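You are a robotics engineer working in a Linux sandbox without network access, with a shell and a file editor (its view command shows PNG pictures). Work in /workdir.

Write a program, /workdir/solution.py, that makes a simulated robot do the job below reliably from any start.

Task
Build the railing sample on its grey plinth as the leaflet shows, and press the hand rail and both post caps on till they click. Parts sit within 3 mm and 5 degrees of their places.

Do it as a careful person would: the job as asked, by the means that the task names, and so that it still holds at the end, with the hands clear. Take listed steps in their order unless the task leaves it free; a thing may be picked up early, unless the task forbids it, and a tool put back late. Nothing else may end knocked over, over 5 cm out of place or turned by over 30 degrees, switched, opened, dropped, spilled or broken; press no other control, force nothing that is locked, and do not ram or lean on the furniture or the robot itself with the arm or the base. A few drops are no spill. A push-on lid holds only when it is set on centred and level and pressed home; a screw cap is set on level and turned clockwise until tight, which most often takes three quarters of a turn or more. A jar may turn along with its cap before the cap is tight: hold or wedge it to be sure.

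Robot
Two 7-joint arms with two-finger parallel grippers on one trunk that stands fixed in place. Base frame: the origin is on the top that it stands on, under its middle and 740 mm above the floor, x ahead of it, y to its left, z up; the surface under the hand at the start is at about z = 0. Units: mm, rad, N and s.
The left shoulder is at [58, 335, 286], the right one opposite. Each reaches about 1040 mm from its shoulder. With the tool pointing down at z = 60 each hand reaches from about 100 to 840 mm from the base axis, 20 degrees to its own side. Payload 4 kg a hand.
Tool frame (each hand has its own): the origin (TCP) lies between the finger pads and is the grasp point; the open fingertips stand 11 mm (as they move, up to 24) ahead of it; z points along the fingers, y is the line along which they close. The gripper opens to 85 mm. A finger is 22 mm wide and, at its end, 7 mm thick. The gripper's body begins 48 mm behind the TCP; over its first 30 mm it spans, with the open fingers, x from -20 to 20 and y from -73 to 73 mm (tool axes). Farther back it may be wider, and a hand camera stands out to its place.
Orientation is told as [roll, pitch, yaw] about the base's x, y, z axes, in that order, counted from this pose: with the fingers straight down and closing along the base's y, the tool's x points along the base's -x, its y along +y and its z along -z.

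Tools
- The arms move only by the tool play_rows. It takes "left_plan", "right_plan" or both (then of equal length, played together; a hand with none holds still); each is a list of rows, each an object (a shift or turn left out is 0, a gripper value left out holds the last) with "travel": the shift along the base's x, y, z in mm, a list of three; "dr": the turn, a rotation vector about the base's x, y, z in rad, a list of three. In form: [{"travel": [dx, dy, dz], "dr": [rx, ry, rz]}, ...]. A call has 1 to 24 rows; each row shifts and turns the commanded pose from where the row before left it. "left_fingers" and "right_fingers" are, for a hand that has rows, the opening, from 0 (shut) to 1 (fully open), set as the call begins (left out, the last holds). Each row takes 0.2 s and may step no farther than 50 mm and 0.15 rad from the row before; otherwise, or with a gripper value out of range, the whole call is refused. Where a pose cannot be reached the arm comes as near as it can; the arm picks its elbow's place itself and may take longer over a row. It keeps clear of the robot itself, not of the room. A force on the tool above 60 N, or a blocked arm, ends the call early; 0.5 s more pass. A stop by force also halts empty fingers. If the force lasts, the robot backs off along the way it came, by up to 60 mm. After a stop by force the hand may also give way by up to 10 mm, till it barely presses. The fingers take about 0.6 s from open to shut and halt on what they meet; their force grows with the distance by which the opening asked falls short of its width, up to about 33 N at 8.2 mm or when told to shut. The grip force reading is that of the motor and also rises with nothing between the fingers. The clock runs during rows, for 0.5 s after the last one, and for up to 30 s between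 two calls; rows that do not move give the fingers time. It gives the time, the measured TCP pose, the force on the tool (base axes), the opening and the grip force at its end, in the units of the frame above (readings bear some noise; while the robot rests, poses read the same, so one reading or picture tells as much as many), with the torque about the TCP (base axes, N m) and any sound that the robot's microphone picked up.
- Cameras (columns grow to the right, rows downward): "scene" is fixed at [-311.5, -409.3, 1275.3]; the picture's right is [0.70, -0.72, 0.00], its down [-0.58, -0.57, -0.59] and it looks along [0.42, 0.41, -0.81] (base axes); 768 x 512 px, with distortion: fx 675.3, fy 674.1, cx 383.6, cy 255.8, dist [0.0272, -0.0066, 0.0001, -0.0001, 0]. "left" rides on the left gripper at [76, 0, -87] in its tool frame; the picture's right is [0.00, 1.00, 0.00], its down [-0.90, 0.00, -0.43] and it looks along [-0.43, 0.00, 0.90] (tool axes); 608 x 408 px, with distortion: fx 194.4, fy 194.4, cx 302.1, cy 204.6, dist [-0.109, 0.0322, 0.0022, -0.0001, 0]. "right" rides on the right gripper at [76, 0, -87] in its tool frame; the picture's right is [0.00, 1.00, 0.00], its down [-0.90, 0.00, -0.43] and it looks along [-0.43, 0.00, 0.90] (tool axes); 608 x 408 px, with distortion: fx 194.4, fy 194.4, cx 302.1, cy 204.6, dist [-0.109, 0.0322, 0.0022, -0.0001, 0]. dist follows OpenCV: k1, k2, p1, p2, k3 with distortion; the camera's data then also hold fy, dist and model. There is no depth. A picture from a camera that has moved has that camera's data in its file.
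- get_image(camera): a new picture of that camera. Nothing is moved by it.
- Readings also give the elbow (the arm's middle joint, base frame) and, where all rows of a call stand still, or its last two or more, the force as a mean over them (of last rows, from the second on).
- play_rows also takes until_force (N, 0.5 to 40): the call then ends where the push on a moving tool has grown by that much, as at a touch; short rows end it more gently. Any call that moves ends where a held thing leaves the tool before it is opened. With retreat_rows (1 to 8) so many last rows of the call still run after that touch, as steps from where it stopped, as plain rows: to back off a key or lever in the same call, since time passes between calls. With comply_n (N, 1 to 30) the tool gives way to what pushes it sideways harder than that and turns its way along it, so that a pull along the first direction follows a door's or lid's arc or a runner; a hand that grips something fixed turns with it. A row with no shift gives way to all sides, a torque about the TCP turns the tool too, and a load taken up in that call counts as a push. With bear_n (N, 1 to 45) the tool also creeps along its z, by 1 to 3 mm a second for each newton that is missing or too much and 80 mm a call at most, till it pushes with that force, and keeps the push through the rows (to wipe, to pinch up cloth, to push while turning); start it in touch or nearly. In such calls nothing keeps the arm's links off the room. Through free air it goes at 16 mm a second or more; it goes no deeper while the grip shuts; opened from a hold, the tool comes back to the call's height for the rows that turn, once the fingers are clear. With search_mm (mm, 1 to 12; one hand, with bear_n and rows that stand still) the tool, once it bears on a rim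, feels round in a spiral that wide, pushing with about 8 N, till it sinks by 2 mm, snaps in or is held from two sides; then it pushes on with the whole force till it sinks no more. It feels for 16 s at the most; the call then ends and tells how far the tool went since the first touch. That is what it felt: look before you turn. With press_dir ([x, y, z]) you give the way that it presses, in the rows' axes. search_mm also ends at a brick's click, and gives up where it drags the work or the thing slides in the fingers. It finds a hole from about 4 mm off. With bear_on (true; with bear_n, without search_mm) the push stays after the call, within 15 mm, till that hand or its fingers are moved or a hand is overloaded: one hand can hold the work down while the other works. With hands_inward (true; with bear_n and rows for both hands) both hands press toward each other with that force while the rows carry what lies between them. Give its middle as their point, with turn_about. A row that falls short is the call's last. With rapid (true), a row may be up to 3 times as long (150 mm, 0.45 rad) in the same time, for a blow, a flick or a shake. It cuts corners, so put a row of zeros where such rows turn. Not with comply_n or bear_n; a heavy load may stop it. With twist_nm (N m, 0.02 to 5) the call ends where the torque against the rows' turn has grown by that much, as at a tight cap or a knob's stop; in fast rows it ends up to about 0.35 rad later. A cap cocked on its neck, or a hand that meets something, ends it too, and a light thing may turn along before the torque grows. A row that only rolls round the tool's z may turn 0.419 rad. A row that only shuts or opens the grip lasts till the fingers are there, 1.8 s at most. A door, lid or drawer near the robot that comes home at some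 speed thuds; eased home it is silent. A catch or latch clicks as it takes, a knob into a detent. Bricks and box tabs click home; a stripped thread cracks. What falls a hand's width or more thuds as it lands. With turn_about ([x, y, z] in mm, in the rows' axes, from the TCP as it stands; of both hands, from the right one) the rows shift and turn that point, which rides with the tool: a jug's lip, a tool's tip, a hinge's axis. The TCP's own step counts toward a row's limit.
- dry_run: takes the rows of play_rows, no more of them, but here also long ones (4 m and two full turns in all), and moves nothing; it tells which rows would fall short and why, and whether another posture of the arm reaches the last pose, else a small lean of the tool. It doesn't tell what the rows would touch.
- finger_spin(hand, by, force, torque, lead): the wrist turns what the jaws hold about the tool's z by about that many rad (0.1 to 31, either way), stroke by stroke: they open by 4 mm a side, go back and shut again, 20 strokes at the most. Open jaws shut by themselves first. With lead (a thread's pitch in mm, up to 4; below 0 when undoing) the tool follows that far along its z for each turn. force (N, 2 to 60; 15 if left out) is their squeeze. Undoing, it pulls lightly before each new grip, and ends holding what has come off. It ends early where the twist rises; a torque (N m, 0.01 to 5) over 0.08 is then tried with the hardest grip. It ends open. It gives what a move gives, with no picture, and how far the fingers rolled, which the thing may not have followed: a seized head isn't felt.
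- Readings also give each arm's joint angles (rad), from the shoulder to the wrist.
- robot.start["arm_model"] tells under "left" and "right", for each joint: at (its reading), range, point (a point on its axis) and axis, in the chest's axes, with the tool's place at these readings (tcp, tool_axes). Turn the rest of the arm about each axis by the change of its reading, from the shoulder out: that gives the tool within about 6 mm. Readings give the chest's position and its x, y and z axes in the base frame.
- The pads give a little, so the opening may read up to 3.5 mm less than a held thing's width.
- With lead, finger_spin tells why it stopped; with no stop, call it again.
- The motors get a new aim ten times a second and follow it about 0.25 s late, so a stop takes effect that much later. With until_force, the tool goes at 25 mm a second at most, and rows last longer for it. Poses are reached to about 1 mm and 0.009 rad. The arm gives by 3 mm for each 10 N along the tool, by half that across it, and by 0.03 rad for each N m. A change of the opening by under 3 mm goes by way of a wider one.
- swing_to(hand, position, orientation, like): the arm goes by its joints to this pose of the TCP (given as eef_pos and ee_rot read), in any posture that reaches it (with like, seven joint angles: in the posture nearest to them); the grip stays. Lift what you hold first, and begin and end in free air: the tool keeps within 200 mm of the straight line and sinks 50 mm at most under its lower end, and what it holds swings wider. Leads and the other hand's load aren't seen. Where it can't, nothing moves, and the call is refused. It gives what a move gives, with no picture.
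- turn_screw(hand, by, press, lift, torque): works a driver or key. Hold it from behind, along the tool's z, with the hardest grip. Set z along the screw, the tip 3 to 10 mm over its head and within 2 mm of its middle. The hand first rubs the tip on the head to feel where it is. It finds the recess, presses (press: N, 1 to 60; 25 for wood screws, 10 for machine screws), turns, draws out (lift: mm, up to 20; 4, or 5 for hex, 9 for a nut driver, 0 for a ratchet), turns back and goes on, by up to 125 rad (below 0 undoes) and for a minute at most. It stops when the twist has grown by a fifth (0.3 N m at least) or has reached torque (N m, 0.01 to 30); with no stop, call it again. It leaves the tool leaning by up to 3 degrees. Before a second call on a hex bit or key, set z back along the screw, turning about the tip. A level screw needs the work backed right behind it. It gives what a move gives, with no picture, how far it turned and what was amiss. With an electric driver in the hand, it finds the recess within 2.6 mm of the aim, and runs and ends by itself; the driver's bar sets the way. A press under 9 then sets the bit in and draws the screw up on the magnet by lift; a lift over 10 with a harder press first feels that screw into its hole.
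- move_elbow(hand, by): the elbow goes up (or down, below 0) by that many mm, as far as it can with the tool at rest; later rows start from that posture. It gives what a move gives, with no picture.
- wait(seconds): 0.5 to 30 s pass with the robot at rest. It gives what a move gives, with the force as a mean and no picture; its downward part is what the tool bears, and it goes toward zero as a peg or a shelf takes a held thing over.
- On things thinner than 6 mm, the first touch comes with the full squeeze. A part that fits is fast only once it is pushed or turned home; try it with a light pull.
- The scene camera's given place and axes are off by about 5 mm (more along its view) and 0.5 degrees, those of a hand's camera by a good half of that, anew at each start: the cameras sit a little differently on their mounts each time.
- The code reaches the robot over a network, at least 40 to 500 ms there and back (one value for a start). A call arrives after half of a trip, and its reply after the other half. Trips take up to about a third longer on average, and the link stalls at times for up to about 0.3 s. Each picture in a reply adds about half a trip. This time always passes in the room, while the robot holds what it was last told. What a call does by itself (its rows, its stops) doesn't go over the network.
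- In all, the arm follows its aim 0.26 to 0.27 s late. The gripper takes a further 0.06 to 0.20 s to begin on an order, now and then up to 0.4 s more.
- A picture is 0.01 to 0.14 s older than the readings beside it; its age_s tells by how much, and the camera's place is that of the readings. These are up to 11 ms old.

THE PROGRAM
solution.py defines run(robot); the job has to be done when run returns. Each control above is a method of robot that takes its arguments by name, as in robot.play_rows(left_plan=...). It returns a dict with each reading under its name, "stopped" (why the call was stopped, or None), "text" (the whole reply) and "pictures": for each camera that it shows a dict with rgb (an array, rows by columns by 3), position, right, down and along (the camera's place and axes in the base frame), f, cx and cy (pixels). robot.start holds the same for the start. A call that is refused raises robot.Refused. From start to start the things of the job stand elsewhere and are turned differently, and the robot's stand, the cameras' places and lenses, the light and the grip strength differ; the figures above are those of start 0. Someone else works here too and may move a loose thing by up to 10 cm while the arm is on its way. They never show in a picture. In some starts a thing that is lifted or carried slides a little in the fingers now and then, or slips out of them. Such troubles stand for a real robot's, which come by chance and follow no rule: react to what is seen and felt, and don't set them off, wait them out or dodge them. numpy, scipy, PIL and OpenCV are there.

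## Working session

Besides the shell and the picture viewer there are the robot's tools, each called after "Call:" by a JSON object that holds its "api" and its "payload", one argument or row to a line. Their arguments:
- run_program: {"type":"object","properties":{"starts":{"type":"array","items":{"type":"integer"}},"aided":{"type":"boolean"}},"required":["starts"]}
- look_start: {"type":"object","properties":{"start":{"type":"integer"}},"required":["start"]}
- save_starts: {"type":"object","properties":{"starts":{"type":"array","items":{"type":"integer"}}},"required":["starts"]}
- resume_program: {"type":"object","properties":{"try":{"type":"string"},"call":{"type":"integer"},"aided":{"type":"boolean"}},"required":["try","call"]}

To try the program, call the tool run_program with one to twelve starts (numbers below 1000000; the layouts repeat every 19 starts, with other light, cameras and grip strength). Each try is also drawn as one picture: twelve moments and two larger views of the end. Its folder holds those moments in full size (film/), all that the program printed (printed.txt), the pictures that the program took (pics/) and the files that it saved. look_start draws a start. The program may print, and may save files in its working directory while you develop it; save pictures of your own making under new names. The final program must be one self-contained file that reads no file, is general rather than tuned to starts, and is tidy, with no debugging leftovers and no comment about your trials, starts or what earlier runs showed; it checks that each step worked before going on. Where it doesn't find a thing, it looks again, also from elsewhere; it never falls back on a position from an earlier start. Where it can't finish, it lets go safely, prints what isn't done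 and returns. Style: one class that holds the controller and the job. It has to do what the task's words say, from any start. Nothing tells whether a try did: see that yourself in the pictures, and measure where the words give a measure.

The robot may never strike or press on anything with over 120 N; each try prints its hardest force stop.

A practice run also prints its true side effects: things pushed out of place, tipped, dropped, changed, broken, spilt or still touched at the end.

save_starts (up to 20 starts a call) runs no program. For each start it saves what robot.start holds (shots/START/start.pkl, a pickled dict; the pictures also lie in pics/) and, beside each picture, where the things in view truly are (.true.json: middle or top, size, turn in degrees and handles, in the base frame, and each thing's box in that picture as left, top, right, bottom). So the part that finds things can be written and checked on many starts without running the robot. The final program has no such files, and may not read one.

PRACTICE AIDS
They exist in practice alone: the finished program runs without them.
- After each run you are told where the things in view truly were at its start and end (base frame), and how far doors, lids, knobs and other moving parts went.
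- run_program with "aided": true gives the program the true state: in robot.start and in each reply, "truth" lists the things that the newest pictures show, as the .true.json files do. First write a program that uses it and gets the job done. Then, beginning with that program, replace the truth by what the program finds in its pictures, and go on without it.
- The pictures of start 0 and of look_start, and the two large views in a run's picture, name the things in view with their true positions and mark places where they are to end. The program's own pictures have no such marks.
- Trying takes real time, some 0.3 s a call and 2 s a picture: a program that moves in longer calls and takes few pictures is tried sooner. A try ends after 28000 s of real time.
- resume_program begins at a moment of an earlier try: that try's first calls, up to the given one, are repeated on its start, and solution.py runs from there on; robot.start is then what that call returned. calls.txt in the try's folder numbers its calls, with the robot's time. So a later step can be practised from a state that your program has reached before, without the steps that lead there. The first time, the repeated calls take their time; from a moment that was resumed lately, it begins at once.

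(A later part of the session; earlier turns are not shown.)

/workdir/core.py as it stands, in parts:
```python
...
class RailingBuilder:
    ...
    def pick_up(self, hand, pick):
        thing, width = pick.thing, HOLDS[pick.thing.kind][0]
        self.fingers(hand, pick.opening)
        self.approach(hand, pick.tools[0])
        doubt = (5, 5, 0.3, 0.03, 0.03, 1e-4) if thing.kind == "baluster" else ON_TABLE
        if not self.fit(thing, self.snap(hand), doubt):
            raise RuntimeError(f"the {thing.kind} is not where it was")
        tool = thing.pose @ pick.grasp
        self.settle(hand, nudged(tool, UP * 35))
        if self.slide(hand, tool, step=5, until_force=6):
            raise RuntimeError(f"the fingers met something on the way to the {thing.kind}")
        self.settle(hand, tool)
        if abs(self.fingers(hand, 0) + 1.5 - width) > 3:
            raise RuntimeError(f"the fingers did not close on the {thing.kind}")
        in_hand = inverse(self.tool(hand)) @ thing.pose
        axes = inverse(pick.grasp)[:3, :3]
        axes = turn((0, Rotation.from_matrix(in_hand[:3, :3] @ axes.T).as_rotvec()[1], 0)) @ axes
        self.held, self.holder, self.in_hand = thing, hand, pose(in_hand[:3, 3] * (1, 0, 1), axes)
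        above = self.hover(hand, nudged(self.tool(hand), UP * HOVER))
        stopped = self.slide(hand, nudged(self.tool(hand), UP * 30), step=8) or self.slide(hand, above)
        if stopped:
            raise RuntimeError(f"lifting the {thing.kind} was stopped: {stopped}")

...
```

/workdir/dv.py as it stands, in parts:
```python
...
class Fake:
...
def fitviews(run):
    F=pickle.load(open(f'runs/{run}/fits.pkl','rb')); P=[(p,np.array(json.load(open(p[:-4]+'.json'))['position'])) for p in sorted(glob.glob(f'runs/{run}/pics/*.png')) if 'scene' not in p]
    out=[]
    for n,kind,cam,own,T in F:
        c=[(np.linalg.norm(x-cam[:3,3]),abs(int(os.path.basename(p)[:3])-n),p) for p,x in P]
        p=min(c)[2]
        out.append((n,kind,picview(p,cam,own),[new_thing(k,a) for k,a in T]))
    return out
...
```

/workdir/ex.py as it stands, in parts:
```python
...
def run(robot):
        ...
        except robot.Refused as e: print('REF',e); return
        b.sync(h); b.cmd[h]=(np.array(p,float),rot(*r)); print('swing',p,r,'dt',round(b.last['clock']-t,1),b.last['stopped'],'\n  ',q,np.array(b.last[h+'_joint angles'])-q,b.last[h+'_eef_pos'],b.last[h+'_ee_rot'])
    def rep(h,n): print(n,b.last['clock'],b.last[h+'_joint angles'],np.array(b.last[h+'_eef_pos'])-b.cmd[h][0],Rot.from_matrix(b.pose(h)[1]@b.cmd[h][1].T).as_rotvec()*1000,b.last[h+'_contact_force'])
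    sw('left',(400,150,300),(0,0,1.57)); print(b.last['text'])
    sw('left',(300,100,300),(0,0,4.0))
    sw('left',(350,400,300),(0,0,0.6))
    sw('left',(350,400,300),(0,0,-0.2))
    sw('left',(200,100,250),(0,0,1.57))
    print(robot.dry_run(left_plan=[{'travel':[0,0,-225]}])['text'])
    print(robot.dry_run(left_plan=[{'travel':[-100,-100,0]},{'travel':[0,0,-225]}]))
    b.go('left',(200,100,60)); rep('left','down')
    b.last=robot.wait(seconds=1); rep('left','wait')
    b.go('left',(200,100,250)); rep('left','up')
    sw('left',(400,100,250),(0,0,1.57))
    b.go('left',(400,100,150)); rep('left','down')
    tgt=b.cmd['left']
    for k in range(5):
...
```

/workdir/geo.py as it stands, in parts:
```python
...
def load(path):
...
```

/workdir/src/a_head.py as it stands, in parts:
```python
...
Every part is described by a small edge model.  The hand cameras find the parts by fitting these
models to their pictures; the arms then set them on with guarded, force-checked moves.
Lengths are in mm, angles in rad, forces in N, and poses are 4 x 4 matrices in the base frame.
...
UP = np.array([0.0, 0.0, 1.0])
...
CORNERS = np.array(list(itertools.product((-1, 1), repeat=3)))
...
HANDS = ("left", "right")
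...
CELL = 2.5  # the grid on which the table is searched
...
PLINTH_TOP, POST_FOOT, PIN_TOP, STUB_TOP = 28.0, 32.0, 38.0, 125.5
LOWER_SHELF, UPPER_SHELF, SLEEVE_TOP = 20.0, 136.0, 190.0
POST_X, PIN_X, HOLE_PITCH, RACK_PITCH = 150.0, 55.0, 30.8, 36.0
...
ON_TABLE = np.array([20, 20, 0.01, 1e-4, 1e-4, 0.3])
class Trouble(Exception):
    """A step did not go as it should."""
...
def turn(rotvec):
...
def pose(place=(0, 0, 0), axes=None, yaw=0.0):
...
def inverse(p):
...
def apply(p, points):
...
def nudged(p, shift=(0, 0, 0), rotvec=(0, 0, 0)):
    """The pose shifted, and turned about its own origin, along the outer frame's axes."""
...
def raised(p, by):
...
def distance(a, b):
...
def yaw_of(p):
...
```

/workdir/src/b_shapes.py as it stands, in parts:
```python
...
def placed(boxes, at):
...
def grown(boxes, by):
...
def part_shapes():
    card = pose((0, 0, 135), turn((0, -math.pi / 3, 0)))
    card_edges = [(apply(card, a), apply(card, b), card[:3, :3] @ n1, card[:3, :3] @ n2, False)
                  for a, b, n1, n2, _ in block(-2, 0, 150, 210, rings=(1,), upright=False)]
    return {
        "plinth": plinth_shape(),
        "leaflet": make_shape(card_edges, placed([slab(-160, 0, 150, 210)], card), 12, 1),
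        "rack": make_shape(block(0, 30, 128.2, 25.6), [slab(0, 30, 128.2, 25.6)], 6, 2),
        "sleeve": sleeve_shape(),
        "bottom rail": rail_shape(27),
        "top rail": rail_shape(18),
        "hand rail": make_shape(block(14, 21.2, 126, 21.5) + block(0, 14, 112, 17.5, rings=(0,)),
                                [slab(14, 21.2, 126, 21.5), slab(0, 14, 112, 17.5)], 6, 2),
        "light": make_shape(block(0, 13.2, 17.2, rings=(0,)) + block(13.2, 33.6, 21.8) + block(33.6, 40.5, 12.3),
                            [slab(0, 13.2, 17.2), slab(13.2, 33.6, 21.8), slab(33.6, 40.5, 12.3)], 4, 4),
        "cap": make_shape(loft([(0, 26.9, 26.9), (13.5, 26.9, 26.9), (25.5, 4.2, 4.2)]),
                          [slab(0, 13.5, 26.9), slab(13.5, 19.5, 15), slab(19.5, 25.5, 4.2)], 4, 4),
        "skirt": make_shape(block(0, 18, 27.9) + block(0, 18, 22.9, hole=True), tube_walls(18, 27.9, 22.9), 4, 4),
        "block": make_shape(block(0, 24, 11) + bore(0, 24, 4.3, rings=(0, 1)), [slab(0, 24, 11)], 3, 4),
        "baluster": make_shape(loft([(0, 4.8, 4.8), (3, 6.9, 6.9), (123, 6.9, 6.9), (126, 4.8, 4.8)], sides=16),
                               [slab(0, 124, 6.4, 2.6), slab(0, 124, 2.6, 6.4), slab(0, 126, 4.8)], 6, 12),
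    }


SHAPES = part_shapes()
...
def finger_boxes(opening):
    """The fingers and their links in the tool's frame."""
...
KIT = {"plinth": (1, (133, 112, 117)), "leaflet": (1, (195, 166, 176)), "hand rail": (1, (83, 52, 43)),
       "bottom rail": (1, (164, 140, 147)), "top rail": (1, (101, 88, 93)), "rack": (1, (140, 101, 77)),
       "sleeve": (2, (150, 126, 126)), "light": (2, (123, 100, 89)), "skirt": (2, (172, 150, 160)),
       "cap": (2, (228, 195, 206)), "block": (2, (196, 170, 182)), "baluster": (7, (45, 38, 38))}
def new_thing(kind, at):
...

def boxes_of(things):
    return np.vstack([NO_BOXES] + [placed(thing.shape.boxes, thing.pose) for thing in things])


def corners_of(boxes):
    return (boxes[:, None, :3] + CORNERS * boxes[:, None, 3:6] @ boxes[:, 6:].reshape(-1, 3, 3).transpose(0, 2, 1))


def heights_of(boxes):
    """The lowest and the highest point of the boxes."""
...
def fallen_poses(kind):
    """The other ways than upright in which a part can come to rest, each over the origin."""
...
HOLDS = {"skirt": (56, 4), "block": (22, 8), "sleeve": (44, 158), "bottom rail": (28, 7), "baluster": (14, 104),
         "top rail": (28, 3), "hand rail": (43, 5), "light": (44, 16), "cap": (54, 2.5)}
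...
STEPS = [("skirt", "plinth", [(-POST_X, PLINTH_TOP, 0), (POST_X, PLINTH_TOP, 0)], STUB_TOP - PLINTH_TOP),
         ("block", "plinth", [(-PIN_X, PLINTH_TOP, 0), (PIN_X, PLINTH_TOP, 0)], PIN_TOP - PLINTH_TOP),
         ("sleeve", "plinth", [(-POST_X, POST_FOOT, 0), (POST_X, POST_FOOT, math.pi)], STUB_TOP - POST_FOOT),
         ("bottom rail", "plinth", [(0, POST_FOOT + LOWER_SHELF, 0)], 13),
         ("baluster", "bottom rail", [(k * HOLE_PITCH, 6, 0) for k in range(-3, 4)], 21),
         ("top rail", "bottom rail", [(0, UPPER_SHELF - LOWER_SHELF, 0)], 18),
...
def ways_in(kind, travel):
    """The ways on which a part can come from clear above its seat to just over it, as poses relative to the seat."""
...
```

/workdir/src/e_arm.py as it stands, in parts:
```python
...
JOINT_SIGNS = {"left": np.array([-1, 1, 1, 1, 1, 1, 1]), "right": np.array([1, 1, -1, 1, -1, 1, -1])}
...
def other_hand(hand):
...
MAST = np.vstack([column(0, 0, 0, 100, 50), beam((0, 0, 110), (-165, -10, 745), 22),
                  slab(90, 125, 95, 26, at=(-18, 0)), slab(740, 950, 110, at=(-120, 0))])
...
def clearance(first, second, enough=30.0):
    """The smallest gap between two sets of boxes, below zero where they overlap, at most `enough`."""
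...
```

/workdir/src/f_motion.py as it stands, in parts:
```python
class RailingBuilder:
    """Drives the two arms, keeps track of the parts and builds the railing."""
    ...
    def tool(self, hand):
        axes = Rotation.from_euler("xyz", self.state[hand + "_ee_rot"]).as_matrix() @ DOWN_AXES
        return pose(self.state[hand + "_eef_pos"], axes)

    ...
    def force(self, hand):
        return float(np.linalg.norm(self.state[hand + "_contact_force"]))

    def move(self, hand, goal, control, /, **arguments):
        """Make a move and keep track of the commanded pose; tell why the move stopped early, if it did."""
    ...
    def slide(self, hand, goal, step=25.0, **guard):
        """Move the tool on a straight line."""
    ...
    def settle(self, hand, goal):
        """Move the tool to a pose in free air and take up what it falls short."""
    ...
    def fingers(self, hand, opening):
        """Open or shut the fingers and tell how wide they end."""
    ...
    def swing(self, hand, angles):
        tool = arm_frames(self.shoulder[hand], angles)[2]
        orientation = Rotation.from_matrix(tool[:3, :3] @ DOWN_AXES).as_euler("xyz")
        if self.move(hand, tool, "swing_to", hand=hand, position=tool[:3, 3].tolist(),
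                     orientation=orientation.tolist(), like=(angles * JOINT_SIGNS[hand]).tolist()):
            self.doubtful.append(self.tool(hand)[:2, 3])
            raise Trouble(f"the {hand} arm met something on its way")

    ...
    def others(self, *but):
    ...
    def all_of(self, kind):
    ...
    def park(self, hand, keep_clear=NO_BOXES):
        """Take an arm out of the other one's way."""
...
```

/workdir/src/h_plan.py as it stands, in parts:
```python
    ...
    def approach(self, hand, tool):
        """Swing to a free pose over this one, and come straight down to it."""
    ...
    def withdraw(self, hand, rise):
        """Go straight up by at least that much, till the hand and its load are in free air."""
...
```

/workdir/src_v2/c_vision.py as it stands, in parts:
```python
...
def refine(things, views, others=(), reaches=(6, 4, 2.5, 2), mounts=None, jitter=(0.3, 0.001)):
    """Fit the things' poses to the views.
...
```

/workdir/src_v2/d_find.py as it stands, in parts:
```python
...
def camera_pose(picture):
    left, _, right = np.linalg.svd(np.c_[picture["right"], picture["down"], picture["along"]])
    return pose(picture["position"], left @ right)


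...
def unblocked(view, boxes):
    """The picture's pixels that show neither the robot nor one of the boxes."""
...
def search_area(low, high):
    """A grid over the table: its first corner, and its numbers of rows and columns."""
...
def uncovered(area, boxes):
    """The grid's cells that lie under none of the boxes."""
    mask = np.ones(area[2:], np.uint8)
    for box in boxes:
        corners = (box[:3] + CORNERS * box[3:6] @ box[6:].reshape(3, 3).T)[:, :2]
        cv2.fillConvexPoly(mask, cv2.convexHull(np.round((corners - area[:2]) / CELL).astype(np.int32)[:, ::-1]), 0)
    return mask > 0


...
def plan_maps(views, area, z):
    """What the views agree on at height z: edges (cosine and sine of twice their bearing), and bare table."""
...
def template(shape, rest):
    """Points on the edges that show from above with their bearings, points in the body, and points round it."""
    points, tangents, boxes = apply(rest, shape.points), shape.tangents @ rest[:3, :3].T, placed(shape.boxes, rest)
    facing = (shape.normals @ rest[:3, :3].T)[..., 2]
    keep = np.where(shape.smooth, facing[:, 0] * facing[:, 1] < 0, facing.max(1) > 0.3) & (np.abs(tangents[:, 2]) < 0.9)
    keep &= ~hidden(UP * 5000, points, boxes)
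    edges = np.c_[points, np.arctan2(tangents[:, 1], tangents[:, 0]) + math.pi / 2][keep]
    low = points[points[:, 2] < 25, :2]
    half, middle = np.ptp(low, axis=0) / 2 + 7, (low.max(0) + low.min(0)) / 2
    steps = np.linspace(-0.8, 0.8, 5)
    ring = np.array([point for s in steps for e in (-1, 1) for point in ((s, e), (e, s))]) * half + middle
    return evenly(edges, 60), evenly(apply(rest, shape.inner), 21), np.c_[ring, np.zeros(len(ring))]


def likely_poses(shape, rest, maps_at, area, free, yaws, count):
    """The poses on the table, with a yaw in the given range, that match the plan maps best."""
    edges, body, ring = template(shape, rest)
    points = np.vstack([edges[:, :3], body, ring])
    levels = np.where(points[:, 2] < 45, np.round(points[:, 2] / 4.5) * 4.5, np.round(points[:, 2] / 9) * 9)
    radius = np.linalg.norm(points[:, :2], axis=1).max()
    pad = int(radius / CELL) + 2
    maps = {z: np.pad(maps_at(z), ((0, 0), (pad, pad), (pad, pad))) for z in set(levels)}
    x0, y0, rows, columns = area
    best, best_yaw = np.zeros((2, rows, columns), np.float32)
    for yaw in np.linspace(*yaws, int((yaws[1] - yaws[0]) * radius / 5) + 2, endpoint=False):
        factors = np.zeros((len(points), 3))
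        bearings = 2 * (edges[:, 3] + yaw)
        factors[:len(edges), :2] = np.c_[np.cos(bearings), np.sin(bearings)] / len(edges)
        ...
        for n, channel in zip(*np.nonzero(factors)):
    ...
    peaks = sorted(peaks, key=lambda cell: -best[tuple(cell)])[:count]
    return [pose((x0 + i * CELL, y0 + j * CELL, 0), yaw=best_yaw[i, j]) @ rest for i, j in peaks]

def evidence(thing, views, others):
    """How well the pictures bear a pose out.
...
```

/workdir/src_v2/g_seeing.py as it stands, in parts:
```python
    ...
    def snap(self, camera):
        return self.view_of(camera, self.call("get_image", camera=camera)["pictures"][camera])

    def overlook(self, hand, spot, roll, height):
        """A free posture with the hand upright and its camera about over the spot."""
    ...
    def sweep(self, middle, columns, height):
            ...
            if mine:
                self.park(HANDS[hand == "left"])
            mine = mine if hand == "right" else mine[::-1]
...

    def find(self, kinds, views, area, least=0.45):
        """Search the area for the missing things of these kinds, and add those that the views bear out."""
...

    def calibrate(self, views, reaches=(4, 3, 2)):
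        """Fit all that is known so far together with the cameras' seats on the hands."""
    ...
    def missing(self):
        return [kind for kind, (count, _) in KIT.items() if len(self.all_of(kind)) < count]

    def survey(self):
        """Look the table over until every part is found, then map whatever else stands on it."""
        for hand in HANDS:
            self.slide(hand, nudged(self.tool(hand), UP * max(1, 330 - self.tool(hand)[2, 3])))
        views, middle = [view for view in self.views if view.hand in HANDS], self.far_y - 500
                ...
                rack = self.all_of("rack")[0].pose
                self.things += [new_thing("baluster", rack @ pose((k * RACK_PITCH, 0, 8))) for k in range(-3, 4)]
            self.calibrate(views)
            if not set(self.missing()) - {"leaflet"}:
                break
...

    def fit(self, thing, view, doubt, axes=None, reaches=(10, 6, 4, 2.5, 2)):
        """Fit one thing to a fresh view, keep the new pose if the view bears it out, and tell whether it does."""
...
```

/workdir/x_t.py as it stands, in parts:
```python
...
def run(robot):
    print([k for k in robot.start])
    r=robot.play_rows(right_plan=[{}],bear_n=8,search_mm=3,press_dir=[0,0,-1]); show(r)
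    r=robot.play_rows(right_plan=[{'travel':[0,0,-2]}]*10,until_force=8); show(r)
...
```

```bash
cd /workdir && python - <<'E'
def sub(path,a,b,n=1):
    s=open(path).read(); assert a in s,(path,a); open(path,'w').write(s.replace(a,b,n))
sub('src/d_find.py','''    return [pose((x0 + i * CELL, y0 + j * CELL, 0), yaw=best_yaw[i, j]) @ rest for i, j in peaks]''','''    return [pose((x0 + i * CELL, y0 + j * CELL, 0), yaw=best_yaw[i, j]) for i, j in peaks]''')
sub('src/d_find.py','def likely_poses(','def likely_places(')
sub('src/d_find.py','"""The poses on the table, with a yaw','"""The places on the table, with a yaw')
sub('src/d_find.py','low = points[points[:, 2] < 25, :2]','low = points[points[:, 2] < points[:, 2].min() + 25, :2]')
sub('src/d_find.py','''    for box in boxes:
        corners = (box[:3] + CORNERS * box[3:6] @ box[6:].reshape(3, 3).T)[:, :2]
''','''    for corners in corners_of(boxes)[..., :2]:
''')
sub('src/b_shapes.py','''def corners_of(boxes):
    return (boxes[:, None, :3] + CORNERS * boxes[:, None, 3:6] @ boxes[:, 6:].reshape(-1, 3, 3).transpose(0, 2, 1))
''','''def joined(things):
    """One thing made of all these, in the frame of the first."""
    frames = [inverse(things[0].pose) @ thing.pose for thing in things]
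    parts = [(apply(frame, shape.points), shape.tangents @ frame[:3, :3].T, shape.normals @ frame[:3, :3].T,
              shape.smooth, shape.lengths, placed(shape.boxes, frame), apply(frame, shape.inner))
             for frame, shape in zip(frames, (thing.shape for thing in things))]
    names = ("points", "tangents", "normals", "smooth", "lengths", "boxes", "inner")
    return changed(things[0], shape=SimpleNamespace(**dict(zip(names, map(np.concatenate, zip(*parts))))))


def corners_of(boxes):
    return boxes[:, None, :3] + CORNERS * boxes[:, None, 3:6] @ boxes[:, 6:].reshape(-1, 3, 3).transpose(0, 2, 1)
''')
sub('src/b_shapes.py','def boxes_of(things):','''def changed(thing, **changes):
    return SimpleNamespace(**{**vars(thing), **changes})


def boxes_of(things):''')
s=open('src/g_seeing.py').read()
i=s.index('    def find(self'); j=s.index('    def calibrate(')
s=s[:i]+'''    def guesses(self, kind, maps_at, area, count, fallen):
        """Poses that a thing of this kind may have: upright on the table or, if it fell, lying anyhow."""
        shape, plinth = SHAPES[kind], self.all_of("plinth")
        floors = [(0, uncovered(area, grown(boxes_of(self.things), 6)))]
        if fallen and plinth:
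            floors.append((PLINTH_TOP, ~uncovered(area, boxes_of(plinth))))
        rests = ([] if kind == "baluster" else [np.eye(4)]) + (fallen_poses(kind) if fallen else [])
        for (level, free), rest in itertools.product(floors, rests):
            period = 2 * math.pi / shape.turns if rest[2, 2] ** 2 > 0.5 else math.pi * (1 + (kind != "baluster"))
            likes = 1 if kind != "sleeve" else 4 if rest[2, 2] > 0.5 else 2
            yaws = (-0.5, 0.5) if kind == "leaflet" else (0, period / likes)
            for place in likely_places(shape, raised(rest, level), maps_at, area, free, yaws, count):
                yield from (place @ pose(yaw=k * period / likes) @ raised(rest, level) for k in range(likes))
        for rack in self.all_of("rack") if kind == "baluster" else ():
            yield from (rack.pose @ pose((k * RACK_PITCH, 0, RACK_FLOOR)) for k in range(-3, 4))

    def weigh(self, thing, views):
        """Fit a thing to the views that are nearest to it, and tell how well they bear it out."""
        near = sorted(views, key=lambda view: distance(view.camera, thing.pose))[:7]
        refine([thing], near, self.others(thing))
        return evidence(thing, near, self.others(thing))

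    def find(self, kinds, views, area, least=0.45, fallen=False):
        """Search the area for the missing things of these kinds, and add those that the views bear out."""
        for view in views:
            view.open = unblocked(view, boxes_of(self.things))
        maps_at = functools.cache(lambda z: plan_maps(views, area, z))
        for kind in [kind for kind in kinds if kind in self.missing()]:
            count = KIT[kind][0] - len(self.all_of(kind))
            things = [new_thing(kind, guess) for guess in self.guesses(kind, maps_at, area, count + 3, fallen)]
            proofs = [self.weigh(thing, views) for thing in things]
            for proof, thing in sorted(zip(proofs, things), key=lambda pair: -pair[0].merit):
                boxes = boxes_of([thing])
                apart = (clearance(boxes, np.vstack([boxes_of(self.things), MAST])) > -5
                         and all(distance(thing.pose, twin.pose) > 15 for twin in self.all_of(kind)))
                if kind in self.missing() and apart and proof.merit > least and proof.seen > 12:
                    self.things.append(thing)
                    self.clutter = self.clutter[[box[3] > 100 or clearance(box[None], boxes) > 5
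                                                 for box in self.clutter]]

'''+s[j:]
s=s.replace('rack @ pose((k * RACK_PITCH, 0, 8))','rack @ pose((k * RACK_PITCH, 0, RACK_FLOOR))')
s=s.replace('self.park(HANDS[hand == "left"])','self.park(other_hand(hand))')
s=s.replace('nudged(self.tool(hand), UP * max(1, 330 - self.tool(hand)[2, 3]))','raised(self.tool(hand), max(1, 330 - self.tool(hand)[2, 3]))')
s=s.replace('''if len(self.all_of(kind)) < count]''','''if len(self.all_of(kind)) < count and kind != "leaflet"]''').replace('if not set(self.missing()) - {"leaflet"}:','if not self.missing():')
s=s.replace('''        return [kind for kind, (count, _) in KIT.items() if len(self.all_of(kind)) < count and kind != "leaflet"]''','''        return [kind for kind, (count, _) in KIT.items() if len(self.all_of(kind)) < count]''').replace('if not self.missing():','if self.all_found():')
s=s.replace('''    def survey(self):''','''    def all_found(self):
        return set(self.missing()) <= {"leaflet"}

    def survey(self):''')
i=s.index('    def fit(self')
s=s[:i]+'''    def lose(self, thing, since=None):
        """Strike a thing off the list, and note that it has to be looked for along its way."""
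        self.things = self.others(thing)
        since = thing.pose if since is None else since
        self.doubtful += list(np.linspace(thing.pose[:2, 3], since[:2, 3], int(distance(thing.pose, since) / 60) + 1))

    def look_again(self):
        """Look the doubtful spots over, and then farther and farther round them, till all is accounted for."""
        spots, views = np.array(self.doubtful), []
        grid = spots[0] + (np.mgrid[-8:8, -10:10].reshape(2, -1).T + 0.5) * 150
        grid = grid[(grid[:, 0] > -20) & (grid[:, 0] < self.far_x) & (grid[:, 1] < self.far_y - 40)]
        apart = np.linalg.norm(grid[:, None] - spots, axis=-1).min(1)
        for near, far in ((-1, 110), (110, 250), (250, 420)):
            stations = list(grid[(apart > near) & (apart <= far)])
            for hand in (self.hand, other_hand(self.hand)):
                views += self.visit(hand, stations)
            area = search_area(np.maximum(spots.min(0) - far - 60, (-60, -2000)),
                               np.minimum(spots.max(0) + far + 60, (self.far_x, self.far_y)))
            for thing in [thing for thing in self.things if not thing.built and thing.kind != "plinth"]:
                if np.linalg.norm(spots - thing.pose[:2, 3], axis=1).min() < far + 60:
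                    before, proof = thing.pose, self.weigh(thing, views)
                    if proof.seen > 12 and proof.merit < 0.3:
                        self.things = self.others(thing)
                    elif proof.merit < 0.45:
                        thing.pose = before
            self.find(KIT, views, area, fallen=True)
            if self.all_found():
                break
        self.doubtful = []

    def visit(self, hand, stations):
        """Take pictures from over those of the stations that suit this hand, and strike them off."""
        side, views = 1 if hand == "left" else -1, []
        todo = [spot for spot in stations if side * spot[1] > -220 and math.dist(spot, self.shoulder[hand][:2]) < 760]
        while todo:
            self.park(other_hand(hand))
            spot = min(todo, key=lambda spot: math.dist(spot, self.tool(hand)[:2, 3]))
            todo = [other for other in todo if other is not spot]
            angles = self.overlook(hand, spot, self.angles(hand)[6], 290)
            if angles is not None:
                self.travel(hand, angles)
                views.append(self.snap(hand))
                stations[:] = [other for other in stations if other is not spot]
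        return views

    def fit(self, thing, view, doubt, others, axes=np.eye(3), reaches=(6, 4, 2.5, 2)):
        """The pose of a thing in a fresh view, or None if the view does not show it about where it should be."""
        shifts = [np.zeros(3)] + [side * 4 * axes[:, k] for k in range(3) if doubt[k] >= 4 for side in (-1, 1)]
        best, highest = None, 0.4
        for shift in shifts:
            trial = changed(thing, pose=nudged(thing.pose, shift), doubt=np.array(doubt), doubt_axes=axes)
            refine([trial], [view], others, reaches)
            proof = evidence(trial, [view], others)
            merit = proof.support - proof.gaps - 0.04 * shift.any()
            if merit > highest and proof.seen > 4:
                best, highest = trial.pose, merit
        return best

    def follow_build(self, view):
        """See where the plinth stands now, with all that is built on it."""
        build = self.all_of("plinth") + [thing for thing in self.things if thing.built]
        found = self.fit(joined(build), view, (4, 4, 0.3, 0.001, 0.001, 0.02), self.others(*build))
        if found is None:
            self.doubtful.append(build[0].pose[:2, 3])
            raise Trouble("the plinth is not where it was")
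        change = found @ inverse(build[0].pose)
        for thing in build:
            thing.pose = change @ thing.pose
'''
open('src/g_seeing.py','w').write(s)
sub('src/a_head.py','LOWER_SHELF, UPPER_SHELF, SLEEVE_TOP = 20.0, 136.0, 190.0','LOWER_SHELF, UPPER_SHELF, SLEEVE_TOP, RACK_FLOOR = 20.0, 136.0, 190.0, 8.0')
E
cat > src/i_handle.py <<'E'

    # ------------------------------------------------------------------------ picking up and setting on

    def pick_up(self, plan):
        """Look at the part from just over it, grip it and lift it clear."""
        hand, thing, grasp, width = plan.hand, plan.thing, plan.grasp, HOLDS[plan.thing.kind][0]
        thing.pose = plan.frame
        self.fingers(hand, plan.pick.opening)
        tips = heights_of(placed(finger_boxes(plan.pick.opening), thing.pose @ grasp))[0]
        rise = min(heights_of(boxes_of([thing]))[1] - tips, 45) + 12
        self.approach(hand, raised(thing.pose @ grasp, rise))
        racked = thing.kind == "baluster" and thing.pose[2, 2] > 0.9
        found = self.fit(thing, self.snap(hand), (4, 4, 0.01, 1e-4, 1e-4, 1e-4) if racked else ON_TABLE,
                         self.others(thing))
        if found is None:
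            self.lose(thing)
            raise Trouble(f"the {thing.kind} is not where it was")
        thing.pose, tool = found, found @ grasp
        self.settle(hand, raised(tool, rise - 4))
        if (self.slide(hand, tool, step=4, until_force=5) or self.force(hand) > 4
                or abs(self.fingers(hand, 0) - width) > 2.5):
            self.failed.append(tool)
            self.lose(thing)
            self.fingers(hand, plan.pick.opening)
            raise Trouble(f"the fingers did not get round the {thing.kind}")
        in_hand, axes = inverse(self.tool(hand)) @ thing.pose, inverse(grasp)[:3, :3]
        axes = turn((0, Rotation.from_matrix(in_hand[:3, :3] @ axes.T).as_rotvec()[1], 0)) @ axes
        self.held, self.in_hand = thing, pose(in_hand[:3, 3] * (1, 0, 1), axes)
        if self.slide(hand, raised(self.tool(hand), 30), step=8):
            raise Trouble(f"the {thing.kind} cannot be lifted")
        self.withdraw(hand, 15)

    def check_hold(self, view):
        """See whether the part has slid in the fingers, and allow for it."""
        tool, thing = self.tool(self.hand), self.held
        found = self.fit(thing, view, (4, 0.3, 4, 0.01, 0.15, 0.01), self.others(thing), tool[:3, :3], (10, 6, 4, 2.5, 2))
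        if found is not None:
            slid = apply(found, thing.shape.inner) - apply(thing.pose, thing.shape.inner)
            if np.linalg.norm(slid, axis=1).max() > 2:
                thing.pose, self.in_hand = found, inverse(tool) @ found

    def take_aim(self, seat):
        """Look at the held part and at what it is to be set on."""
        view = self.snap(self.hand)
        self.check_hold(view)
        if seat.host.built or seat.host.kind == "plinth":
            self.follow_build(view)
        if seat.host.built:
            found = self.fit(seat.host, view, (1, 1, 0.1, 0.002, 0.002, 0.01), self.others(seat.host), reaches=(3, 2, 2))
            seat.host.pose = seat.host.pose if found is None else found
        seat.pose = seat.host.pose @ seat.offset

    def tool_for(self, seat, step):
        return seat.pose @ step @ inverse(self.in_hand)

    def over(self, seat):
        """How high the held part is over its seat."""
        return self.held.pose[2, 3] - seat.pose[2, 3]

    def lower(self, seat):
        """Bring the held part down till it bears: slowly where it enters and where it arrives."""
        for height, step in ((seat.travel - 12, 2), (22, 5), (-7, 2)):
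            if (height < 0 or 20 < height < self.over(seat) - 2) and self.slide(
                    self.hand, self.tool_for(seat, pose(UP * height)), step, until_force=8):
                break

    def press(self, force):
        self.slide(self.hand, raised(self.aim[self.hand], -force / 2 - 6), step=1.5, until_force=force)

    def feel_in(self):
        """Let the held part bear on what blocks it, and feel round for the way in."""
        self.move(self.hand, self.tool(self.hand), "play_rows", **{self.hand + "_plan": [{}]},
                  bear_n=8, search_mm=4, press_dir=[0, 0, -1])

    def insert(self, seat):
        """Set the held part on from just over its seat and push it home; tell whether it got there."""
        clicks, snaps = self.clicks, self.held.kind in ("hand rail", "cap") and seat.host.built
        self.settle(self.hand, self.tool_for(seat, pose(UP * (seat.travel + 5))))
        for _ in range(3):
            self.lower(seat)
            if self.over(seat) < (6 if snaps else 1.8):
                for force in (20, 30, 40) if snaps else (12,):
                    if self.clicks == clicks:
                        self.press(force)
                if self.clicks > clicks or not snaps:
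                    return True
            blocked = self.over(seat)
            self.feel_in()
            if self.over(seat) > blocked - 1.5 and self.clicks == clicks:
                break
        return False

    def follow_way(self, seat, steps):
        """Carry the held part through these poses; tell whether nothing was in its way."""
        return not any(self.slide(self.hand, self.tool_for(seat, step), step=5, until_force=8) for step in steps)

    def set_on(self, plan):
        """Carry the held part to its seat, set it on, let go, and see that it stays there."""
        hand, thing, seat, way = plan.hand, self.held, plan.seat, plan.way
        self.approach(hand, self.tool_for(seat, way[0]))
        self.follow_way(seat, way[1:2])
        for _ in range(4):
            self.take_aim(seat)
            if self.follow_way(seat, way[1:]) and self.insert(seat):
                break
            for step in way[:0:-1] or way:
                self.slide(hand, self.tool_for(seat, step), step=6)
        else:
            self.failed.append(self.tool_for(seat, pose()))
            self.slide(hand, self.tool_for(seat, way[0]), step=10)
            raise Trouble(f"the {thing.kind} does not go on")
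        self.held = None
        self.fingers(hand, plan.put.opening)
        self.withdraw(hand, 60)
        found = self.fit(thing, self.snap(hand), (2, 2, 2, 0.02, 0.02, 0.05), self.others(thing))
        if found is None:
            self.lose(thing)
            raise Trouble(f"the {thing.kind} did not stay where it was set")
        thing.pose, thing.built = seat.pose, seat.host.built or seat.host.kind == "plinth"

    # ------------------------------------------------------------------------ the job

    def open_seats(self, kind, host_kind, places, travel):
        """The seats of one of the leaflet's steps that are still empty."""
        offsets = [pose((x, 0, z), yaw=yaw) for x, z, yaw in places]
        seats = [SimpleNamespace(host=host, offset=offset, pose=host.pose @ offset, ways=ways_in(kind, travel),
                                 travel=travel) for host in self.all_of(host_kind) for offset in offsets]
        return [seat for seat in seats
                if not any(thing.built and distance(thing.pose, seat.pose) < 12 for thing in self.all_of(kind))]

    def carry(self, plan):
        self.park(other_hand(plan.hand), plan.room)
        self.pick_up(plan)
        self.set_on(plan)

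    def recover(self):
        """Get the hand empty and clear, and find out how things stand."""
        if self.held is not None:
            raise RuntimeError("still held")
        self.fingers(self.hand, max(self.opening[self.hand], 30))
        self.withdraw(self.hand, 40)
        if self.doubtful:
            self.look_again()

    def build(self):
        self.survey()
        for step in STEPS:
            troubles = 0
            while seats := self.open_seats(*step):
                things = [thing for thing in self.all_of(step[0]) if not thing.built]
                plan = self.plan(things, seats)
                if plan is None:
                    raise RuntimeError(f"no grasp suits the {step[0]}")
                try:
                    self.carry(plan)
                except Trouble as trouble:
                    print(f"Trying again: {trouble}.")
                    troubles += 1
                    if troubles > 5:
                        raise
                    self.recover()
E
cat > x_dev.py <<'E'
import pickle,time,traceback,os
np.set_printoptions(precision=1,suppress=True,linewidth=220)
RESUME=None
LOG=None
def log(*a):
    print(*a,file=LOG); LOG.flush()
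def vec(v): return '('+' '.join(f'{x:.1f}' for x in v)+')'
def rel(a,b):
    d=inverse(a)@b; return vec(d[:3,3])+vec(np.degrees(Rotation.from_matrix(d[:3,:3]).as_rotvec()))
class Dev(RailingBuilder):
    n=0
    def call(self,control,**a):
        self.n+=1; robot=self.robot; outer=self
        class R:
            Refused=robot.Refused
            def __getattr__(s,name):
                def f(**a):
                    try: r=getattr(robot,name)(**a)
                    except robot.Refused as e: log(f'  #{outer.n} REFUSED',name,str(e)[:100],a.get('position')); raise
                    outer.note(name,a,r); return r
                return f
        self.robot=R()
        try: return super().call(control,**a)
        finally: self.robot=robot
    def note(self,control,a,r):
        h=a.get('hand') or a.get('camera') or ('left' if 'left_plan' in a else 'right')
        if control=='get_image': return
        extra={k.replace('until_force','uf').replace(h+'_',''):(round(v*85) if 'fingers' in k else v) for k,v in a.items() if 'plan' not in k and k not in('hand','position','orientation','like','press_dir')}
        if h+'_plan' in a and 'fingers' not in extra: extra['d']=vec(np.sum([x.get('travel',[0,0,0]) for x in a[h+'_plan']],0))
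        known=[k for k in r if k!='text']
        notes=[l[:170] for l in r['text'].split('\n') if (l.split(':')[0] not in known or 'click' in l or 'thud' in l or 'sound' in l) and not l.startswith('stopped')]
        st=(r['stopped'] or ''); st='TOUCH' if 'as much as was asked' in st else st.split('): ')[-1][:90]
        log(f"  #{self.n} {r['clock']:.0f}s {'sw' if control=='swing_to' else ''} {h[0]}",' '.join(f'{k}={v}' for k,v in extra.items()),'>',vec(r[h+'_eef_pos']),'F'+vec(r[h+'_contact_force']),'w',r[h+'_width'],st,*notes)
    def fit(self,thing,view,doubt,others,*a,**k):
        r=super().fit(thing,view,doubt,others,*a,**k); t=changed(thing,pose=thing.pose if r is None else r); e=evidence(t,[view],others)
        log(f'  #{self.n} fit',thing.kind,'FAILED' if r is None else rel(thing.pose,r),f'sup {e.support:.2f} gaps {e.gaps:.2f} seen {e.seen:.0f}')
        self.pics.append((self.n,thing.kind,view.camera,view.own_boxes,[(t.kind,t.pose)]+[(x.kind,x.pose) for x in self.things if x is not thing]))
        return r
    def save(self):
        d={k:v for k,v in vars(self).items() if k not in('robot','views','pics','state')}
        d['state']={k:v for k,v in self.state.items() if k not in('pictures','truth')}
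        pickle.dump(d,open(f'state_{self.n}.pkl','wb'))
    def all_found(self):
        log('MISSING',self.missing()); return super().all_found()
    def survey(self):
        if RESUME: return
        super().survey(); log('SURVEY',[(t.kind,t.pose[:2,3].round(1).tolist(),round(math.degrees(yaw_of(t.pose)),1)) for t in self.things if t.kind!='baluster'],len(self.clutter),'cpu',time.process_time())
    def look_again(self):
        old=list(self.things); log(f'LOOK #{self.n}',np.array(self.doubtful).round().tolist()); self.save(); super().look_again()
        log('FOUND',[(t.kind,vec(t.pose[:3,3]),vec(t.pose[:3,2])) for t in self.things if not any(t is o for o in old)])
    def carry(self,plan):
        self.save(); z=plan.grasp[:3,2]
        log(f'PICK #{self.n}',plan.thing.kind,plan.hand,vec(plan.thing.pose[:3,3]),'pitch',round(math.copysign(math.acos(max(-1,min(1,-z[2]))),plan.grasp[2,0]),2),'open',plan.pick.opening,plan.put.opening,'to',vec(plan.seat.pose[:3,3]),f'cost {plan.cost:.1f} cpu',round(time.process_time()))
        try: super().carry(plan)
        except Trouble as e: log(f'TROUBLE #{self.n}',e); raise
    def insert(self,seat):
        r=super().insert(seat); log(f'INSERT #{self.n}',self.held.kind,r,rel(seat.pose,self.held.pose),'clicks',self.clicks); return r
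def run(robot):
    global LOG
    LOG=open('log.txt','w')
    if RESUME:
        b=Dev.__new__(Dev); vars(b).update(pickle.load(open(RESUME,'rb'))); b.robot=robot
        for t in b.things: t.shape=SHAPES[t.kind]
    else: b=Dev(robot)
    b.pics=[]
    try: b.build()
    except Exception as e: log(traceback.format_exc()); print('ERR',e)
    pickle.dump(b.pics,open('fits.pkl','wb'))
    print('built',sum(t.built for t in b.things),'cpu',round(time.process_time()))
E
cat > t10.py <<'E'
from dv import *
def mkb(n):
    T,C,M,area=pickle.load(open(f'v/scene{n}.pkl','rb')); r=Fake(n); b=RailingBuilder(r)
    for t in T: t.shape=SHAPES[t.kind]
    b.things=T; b.clutter=C
    rack=b.all_of('rack')[0].pose; b.things+=[new_thing("baluster", rack @ pose((k * RACK_PITCH, 0, 8))) for k in range(-3, 4)]
    return b
if __name__=='__main__':
  for n in map(int,sys.argv[1:]):
    b=mkb(n); out=[]; t0=time.process_time()
    for step in STEPS:
        while seats:=b.open_seats(*step):
            things=[t for t in b.all_of(step[0]) if not t.built]
            p=b.plan(things,seats)
            if p is None: t,s=things[0],seats[0]; out.append(f'{step[0]}:NONE@{t.pose[:2,3].round()}')
            else:
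                t,s=p.thing,p.seat; z=p.grasp[:3,2]; out.append(f'{step[0][:3]}:{p.hand[0]}{p.cost:.0f}/{math.copysign(math.acos(min(1,-z[2])),p.grasp[2,0]):.1f}')
                b.state[p.hand+'_joint angles']=p.put.chain[0]*JOINT_SIGNS[p.hand]
            t.pose=s.pose; t.built=True
    print(n,round(time.process_time()-t0),' '.join(out))
E
python build.py x_dev.py && python t10.py 0 2 6 7 8 10 11 16
```

```text
0 8 ski:l4/0.5 ski:l6/-0.5 blo:r4/0.0 blo:l5/-0.6 sle:l1/0.0 sle:r1/0.0 bot:l2/0.0 bal:r0/0.0 bal:l0/0.0 bal:l0/0.0 bal:l0/0.0 bal:l0/0.0 bal:l1/0.0 bal:l1/0.0 top:l1/0.0 han:l1/0.0 lig:r3/0.0 lig:l4/0.0 cap:l3/-0.2 cap:l4/-0.4
2 10 ski:r4/0.5 ski:l5/-0.5 blo:l0/0.0 blo:l2/-0.2 sle:r1/0.0 sle:r3/0.2 bot:l1/0.0 bal:r1/0.0 bal:r0/0.0 bal:r0/0.0 bal:r0/0.0 bal:r1/0.0 bal:r1/0.0 bal:r3/0.2 top:l1/0.0 han:l1/0.0 lig:l0/0.0 lig:l1/0.0 cap:l3/-0.4 cap:l4/-0.4
6 7 ski:l5/-0.5 ski:l6/-0.5 blo:l2/-0.2 blo:l4/-0.4 sle:l0/0.0 sle:l1/0.0 bot:l1/0.0 bal:l0/0.0 bal:l0/0.0 bal:l0/0.0 bal:l1/0.0 bal:l1/0.0 bal:l1/0.0 bal:l1/0.0 top:l1/0.0 han:l1/0.0 lig:l3/-0.2 lig:l6/-0.6 cap:l2/0.2 cap:l3/-0.2
7 12 ski:l4/0.5 ski:r5/0.5 blo:r0/0.0 blo:r2/-0.2 sle:r0/0.0 sle:r1/0.0 bot:r1/0.0 bal:r0/0.0 bal:r0/0.0 bal:r0/0.0 bal:r1/0.0 bal:r1/0.0 bal:r1/0.0 bal:r1/0.0 top:l2/0.0 han:l2/-0.2 lig:l0/0.0 lig:r4/-0.4 cap:l2/0.0 cap:l5/-0.6
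8 11 ski:r4/0.5 ski:l6/-0.5 blo:r2/-0.2 blo:l2/-0.2 sle:l1/0.0 sle:r1/0.0 bot:l2/0.0 bal:r0/0.0 bal:l0/0.0 bal:l0/0.0 bal:r0/0.0 bal:l0/0.0 bal:l1/0.0 bal:l2/0.0 top:l1/0.0 han:l1/0.0 lig:r1/0.0 lig:l1/0.0 cap:l4/-0.4 cap:l4/-0.4
10 10 ski:r4/0.5 ski:l6/-0.5 blo:l2/0.0 blo:l3/-0.2 sle:l0/0.0 sle:l1/0.0 bot:l1/0.0 bal:l0/0.0 bal:r0/0.0 bal:r0/0.0 bal:r0/0.0 bal:r0/0.0 bal:r1/0.0 bal:r2/0.2 top:l1/0.0 han:l1/0.0 lig:r1/0.0 lig:l4/0.2 cap:l4/-0.4 cap:l6/-0.6
11 10 ski:r5/-0.5 ski:r9/0.5 blo:l0/0.0 blo:l0/0.0 sle:r0/0.0 sle:l1/0.0 bot:l2/0.0 bal:r0/0.0 bal:r0/0.0 bal:r0/0.0 bal:r0/0.0 bal:r1/0.0 bal:r1/0.0 bal:r1/0.0 top:l1/0.0 han:l1/0.0 lig:r0/0.0 lig:l3/0.4 cap:l3/-0.4 cap:l4/-0.4
16 12 ski:l6/-0.5 skirt:NONE@[ 566. -203.] blo:l2/-0.2 blo:r4/-0.4 sle:r1/0.0 sle:r1/0.0 bot:r0/0.0 bal:r1/0.0 bal:r1/0.0 bal:r1/0.0 bal:r1/0.0 bal:r1/0.0 bal:r1/0.0 bal:r1/0.0 top:r1/0.0 han:l2/-0.2 lig:r4/-0.4 lig:r5/-0.4 cap:r0/0.0 cap:l5/-0.4
```

Call:
{"api": "run_program", "payload": {
  "starts": [0,2,7,10]
}}

```text
start 0: the program ran to its end; ended at 282 s after 72 calls; force stops 0; side effects: rail skirt1 is still touched; picture: runs/012_start0/film.png
truly, at the start (base frame, mm): post skirt middle [182.0, 308.0, 9.0], turned 42.0 degrees; post sleeve middle [165.0, 90.0, 95.0], turned 176.0 degrees; foot block middle [115.0, 452.0, 12.0], turned 115.0 degrees; amber post light middle [69.0, -123.0, 21.0], turned 148.0 degrees; post skirt middle [473.0, 229.0, 9.0], turned -13.0 degrees; post sleeve middle [358.0, -250.0, 95.0], turned -148.0 degrees; foot block middle [121.0, 147.0, 12.0], turned 117.0 degrees; amber post light middle [22.0, 100.0, 21.0], turned 137.0 degrees; thick bottom rail middle [330.0, 470.0, 14.0], turned 2.0 degrees; silver top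 rail middle [342.0, 552.0, 9.0], turned 0.0 degrees; black baluster middle [215.0, -47.0, 71.0], turned -103.0 degrees; black baluster middle [251.0, -55.0, 71.0], turned -103.0 degrees; black baluster middle [286.0, -63.0, 71.0], turned -103.0 degrees; black baluster middle [321.0, -71.0, 71.0], turned -103.0 degrees; black baluster middle [356.0, -79.0, 71.0], turned -103.0 degrees; black baluster middle [391.0, -88.0, 71.0], turned -103.0 degrees
truly, at the end (base frame, mm): post skirt middle [182.0, 308.0, 9.0], turned 42.0 degrees; post sleeve middle [165.0, 90.0, 95.0], turned 176.0 degrees; foot block middle [115.0, 452.0, 12.0], turned 115.0 degrees; amber post light middle [69.0, -123.0, 21.0], turned 148.0 degrees; post skirt middle [339.0, 68.0, 150.0], turned -90.0 degrees; post sleeve middle [358.0, -250.0, 95.0], turned -148.0 degrees; foot block middle [121.0, 147.0, 12.0], turned 117.0 degrees; amber post light middle [22.0, 100.0, 21.0], turned 137.0 degrees; thick bottom rail middle [330.0, 470.0, 14.0], turned 2.0 degrees; silver top rail middle [342.0, 552.0, 9.0], turned 0.0 degrees; black baluster middle [215.0, -47.0, 71.0], turned -103.0 degrees; black baluster middle [251.0, -55.0, 71.0], turned -103.0 degrees; black baluster middle [286.0, -63.0, 71.0], turned -103.0 degrees; black baluster middle [321.0, -71.0, 71.0], turned -103.0 degrees; black baluster middle [356.0, -79.0, 71.0], turned -103.0 degrees; black baluster middle [391.0, -88.0, 71.0], turned -103.0 degrees
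Trying again: the skirt does not go on.
ERR still held
built 0 cpu 40

start 2: the program ran to its end; ended at 481 s after 222 calls; force stops 0; side effects: none; picture: runs/012_start2/film.png
truly, at the start (base frame, mm): post skirt middle [238.0, 204.0, 9.0], turned -97.0 degrees; post sleeve middle [86.0, -205.0, 95.0], turned -108.0 degrees; foot block middle [223.0, -14.0, 12.0], turned 117.0 degrees; amber post light middle [507.0, -166.0, 21.0], turned -79.0 degrees; post skirt middle [274.0, -130.0, 9.0], turned 51.0 degrees; post sleeve middle [603.0, -109.0, 95.0], turned -96.0 degrees; foot block middle [196.0, 138.0, 12.0], turned -6.0 degrees; amber post light middle [258.0, 85.0, 21.0], turned 96.0 degrees; thick bottom rail middle [392.0, 336.0, 14.0], turned 4.0 degrees; silver top rail middle [407.0, 388.0, 9.0], turned 0.0 degrees; black baluster middle [235.0, -286.0, 71.0], turned -96.0 degrees; black baluster middle [271.0, -290.0, 71.0], turned -96.0 degrees; black baluster middle [306.0, -293.0, 71.0], turned -96.0 degrees; black baluster middle [342.0, -297.0, 71.0], turned -96.0 degrees; black baluster middle [378.0, -300.0, 71.0], turned -96.0 degrees; black baluster middle [414.0, -304.0, 71.0], turned -96.0 degrees
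truly, at the end (base frame, mm): post skirt middle [386.0, -80.0, 37.0], turned 180.0 degrees; post sleeve middle [197.0, -117.0, 95.0], turned -154.0 degrees; foot block middle [386.0, 126.0, 40.0], turned 180.0 degrees; amber post light middle [488.0, -170.0, 21.0], turned -87.0 degrees; post skirt middle [387.0, 220.0, 37.0], turned 91.0 degrees; post sleeve middle [547.0, -178.0, 22.0], turned 9.0 degrees; foot block middle [387.0, 15.0, 40.0], turned 90.0 degrees; amber post light middle [258.0, 85.0, 21.0], turned 96.0 degrees; thick bottom rail middle [392.0, 336.0, 14.0], turned 4.0 degrees; silver top rail middle [407.0, 388.0, 9.0], turned 0.0 degrees; black baluster middle [235.0, -286.0, 71.0], turned -96.0 degrees; black baluster middle [271.0, -290.0, 71.0], turned -96.0 degrees; black baluster middle [306.0, -293.0, 71.0], turned -96.0 degrees; black baluster middle [342.0, -297.0, 71.0], turned -96.0 degrees; black baluster middle [378.0, -300.0, 71.0], turned -96.0 degrees; black baluster middle [414.0, -304.0, 71.0], turned -96.0 degrees
Trying again: the sleeve slipped out of the fingers.
Trying again: the sleeve slipped out of the fingers.
ERR the right arm finds no free way
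built 4 cpu 161

start 7: the program ran to its end; ended at 731 s after 399 calls; force stops 1, the hardest at 61 N; side effects: rail hand is still touched; picture: runs/012_start7/film.png
truly, at the start (base frame, mm): post skirt middle [258.0, 113.0, 9.0], turned -80.0 degrees; post sleeve middle [607.0, -251.0, 95.0], turned 164.0 degrees; foot block middle [517.0, -133.0, 12.0], turned -71.0 degrees; amber post light middle [241.0, -70.0, 21.0], turned 180.0 degrees; post skirt middle [503.0, -22.0, 9.0], turned -21.0 degrees; post sleeve middle [635.0, -392.0, 95.0], turned -21.0 degrees; foot block middle [256.0, -225.0, 12.0], turned -118.0 degrees; amber post light middle [186.0, -215.0, 21.0], turned -168.0 degrees; thick bottom rail middle [383.0, 220.0, 14.0], turned 8.0 degrees; silver top rail middle [390.0, 323.0, 9.0], turned 0.0 degrees; black baluster middle [267.0, -379.0, 71.0], turned -88.0 degrees; black baluster middle [303.0, -377.0, 71.0], turned -88.0 degrees; black baluster middle [339.0, -376.0, 71.0], turned -88.0 degrees; black baluster middle [375.0, -374.0, 71.0], turned -88.0 degrees; black baluster middle [411.0, -373.0, 71.0], turned -88.0 degrees; black baluster middle [447.0, -371.0, 71.0], turned -88.0 degrees
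truly, at the end (base frame, mm): post skirt middle [370.0, -181.0, 50.0], turned 180.0 degrees; post sleeve middle [340.0, 113.0, 135.0], turned -90.0 degrees; amber post light middle [241.0, -70.0, 21.0], turned 180.0 degrees; post skirt middle [371.0, 120.0, 50.0], turned 0.0 degrees; post sleeve middle [339.0, -173.0, 135.0], turned 90.0 degrees; amber post light middle [186.0, -215.0, 21.0], turned -168.0 degrees; thick bottom rail middle [361.0, -31.0, 77.0], turned -90.0 degrees; silver top rail middle [321.0, -30.0, 184.0], turned -90.0 degrees; black baluster middle [342.0, -31.0, 128.0], turned -3.0 degrees; black baluster middle [342.0, -62.0, 128.0], turned -8.0 degrees; black baluster middle [342.0, -93.0, 128.0], turned -24.0 degrees; black baluster middle [341.0, -124.0, 128.0], turned -30.0 degrees; post cap middle [151.0, -86.0, 13.0], turned -88.0 degrees; post cap middle [129.0, 220.0, 13.0], turned 90.0 degrees; brown hand rail middle [387.0, -35.0, 210.0], turned -70.0 degrees; railing plinth middle [362.0, -30.0, 74.0], turned -90.0 degrees
Trying again: the plinth is not where it was.
ERR still held
built 15 cpu 90

start 10: the program ran to its end; ended at 587 s after 314 calls; force stops 0; side effects: rail baluster5 is still touched; picture: runs/012_start10/film.png
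truly, at the start (base frame, mm): post skirt middle [130.0, 246.0, 9.0], turned -72.0 degrees; post sleeve middle [495.0, 227.0, 95.0], turned 122.0 degrees; foot block middle [187.0, 164.0, 12.0], turned 46.0 degrees; amber post light middle [301.0, -337.0, 21.0], turned -18.0 degrees; post skirt middle [480.0, -94.0, 9.0], turned -66.0 degrees; post sleeve middle [616.0, 80.0, 95.0], turned -42.0 degrees; foot block middle [214.0, -131.0, 12.0], turned 74.0 degrees; amber post light middle [227.0, 41.0, 21.0], turned 159.0 degrees; thick bottom rail middle [407.0, 425.0, 14.0], turned 0.0 degrees; silver top rail middle [333.0, 523.0, 9.0], turned -14.0 degrees; black baluster middle [382.0, -186.0, 71.0], turned -121.0 degrees; black baluster middle [413.0, -204.0, 71.0], turned -121.0 degrees; black baluster middle [444.0, -223.0, 71.0], turned -121.0 degrees; black baluster middle [475.0, -241.0, 71.0], turned -121.0 degrees; black baluster middle [506.0, -259.0, 71.0], turned -121.0 degrees; black baluster middle [537.0, -278.0, 71.0], turned -121.0 degrees
truly, at the end (base frame, mm): post skirt middle [387.0, 320.0, 37.0], turned -90.0 degrees; post sleeve middle [387.0, 27.0, 127.0], turned 90.0 degrees; foot block middle [386.0, 225.0, 40.0], turned 0.0 degrees; amber post light middle [301.0, -337.0, 21.0], turned -18.0 degrees; post skirt middle [388.0, 20.0, 37.0], turned 0.0 degrees; post sleeve middle [387.0, 314.0, 127.0], turned -90.0 degrees; foot block middle [387.0, 115.0, 40.0], turned 90.0 degrees; amber post light middle [227.0, 41.0, 21.0], turned 159.0 degrees; thick bottom rail middle [387.0, 169.0, 65.0], turned -90.0 degrees; silver top rail middle [333.0, 523.0, 9.0], turned -14.0 degrees; black baluster middle [386.0, 76.0, 120.0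], turned -81.0 degrees; black baluster middle [386.0, 107.0, 120.0], turned -59.0 degrees; black baluster middle [444.0, -223.0, 71.0], turned -121.0 degrees; black baluster middle [387.0, 169.0, 120.0], turned -84.0 degrees; black baluster middle [387.0, 200.0, 120.0], turned -95.0 degrees; black baluster middle [538.0, -278.0, 115.0], turned -121.0 degrees
Trying again: the right arm finds no free way.
ERR still held
built 12 cpu 95
```

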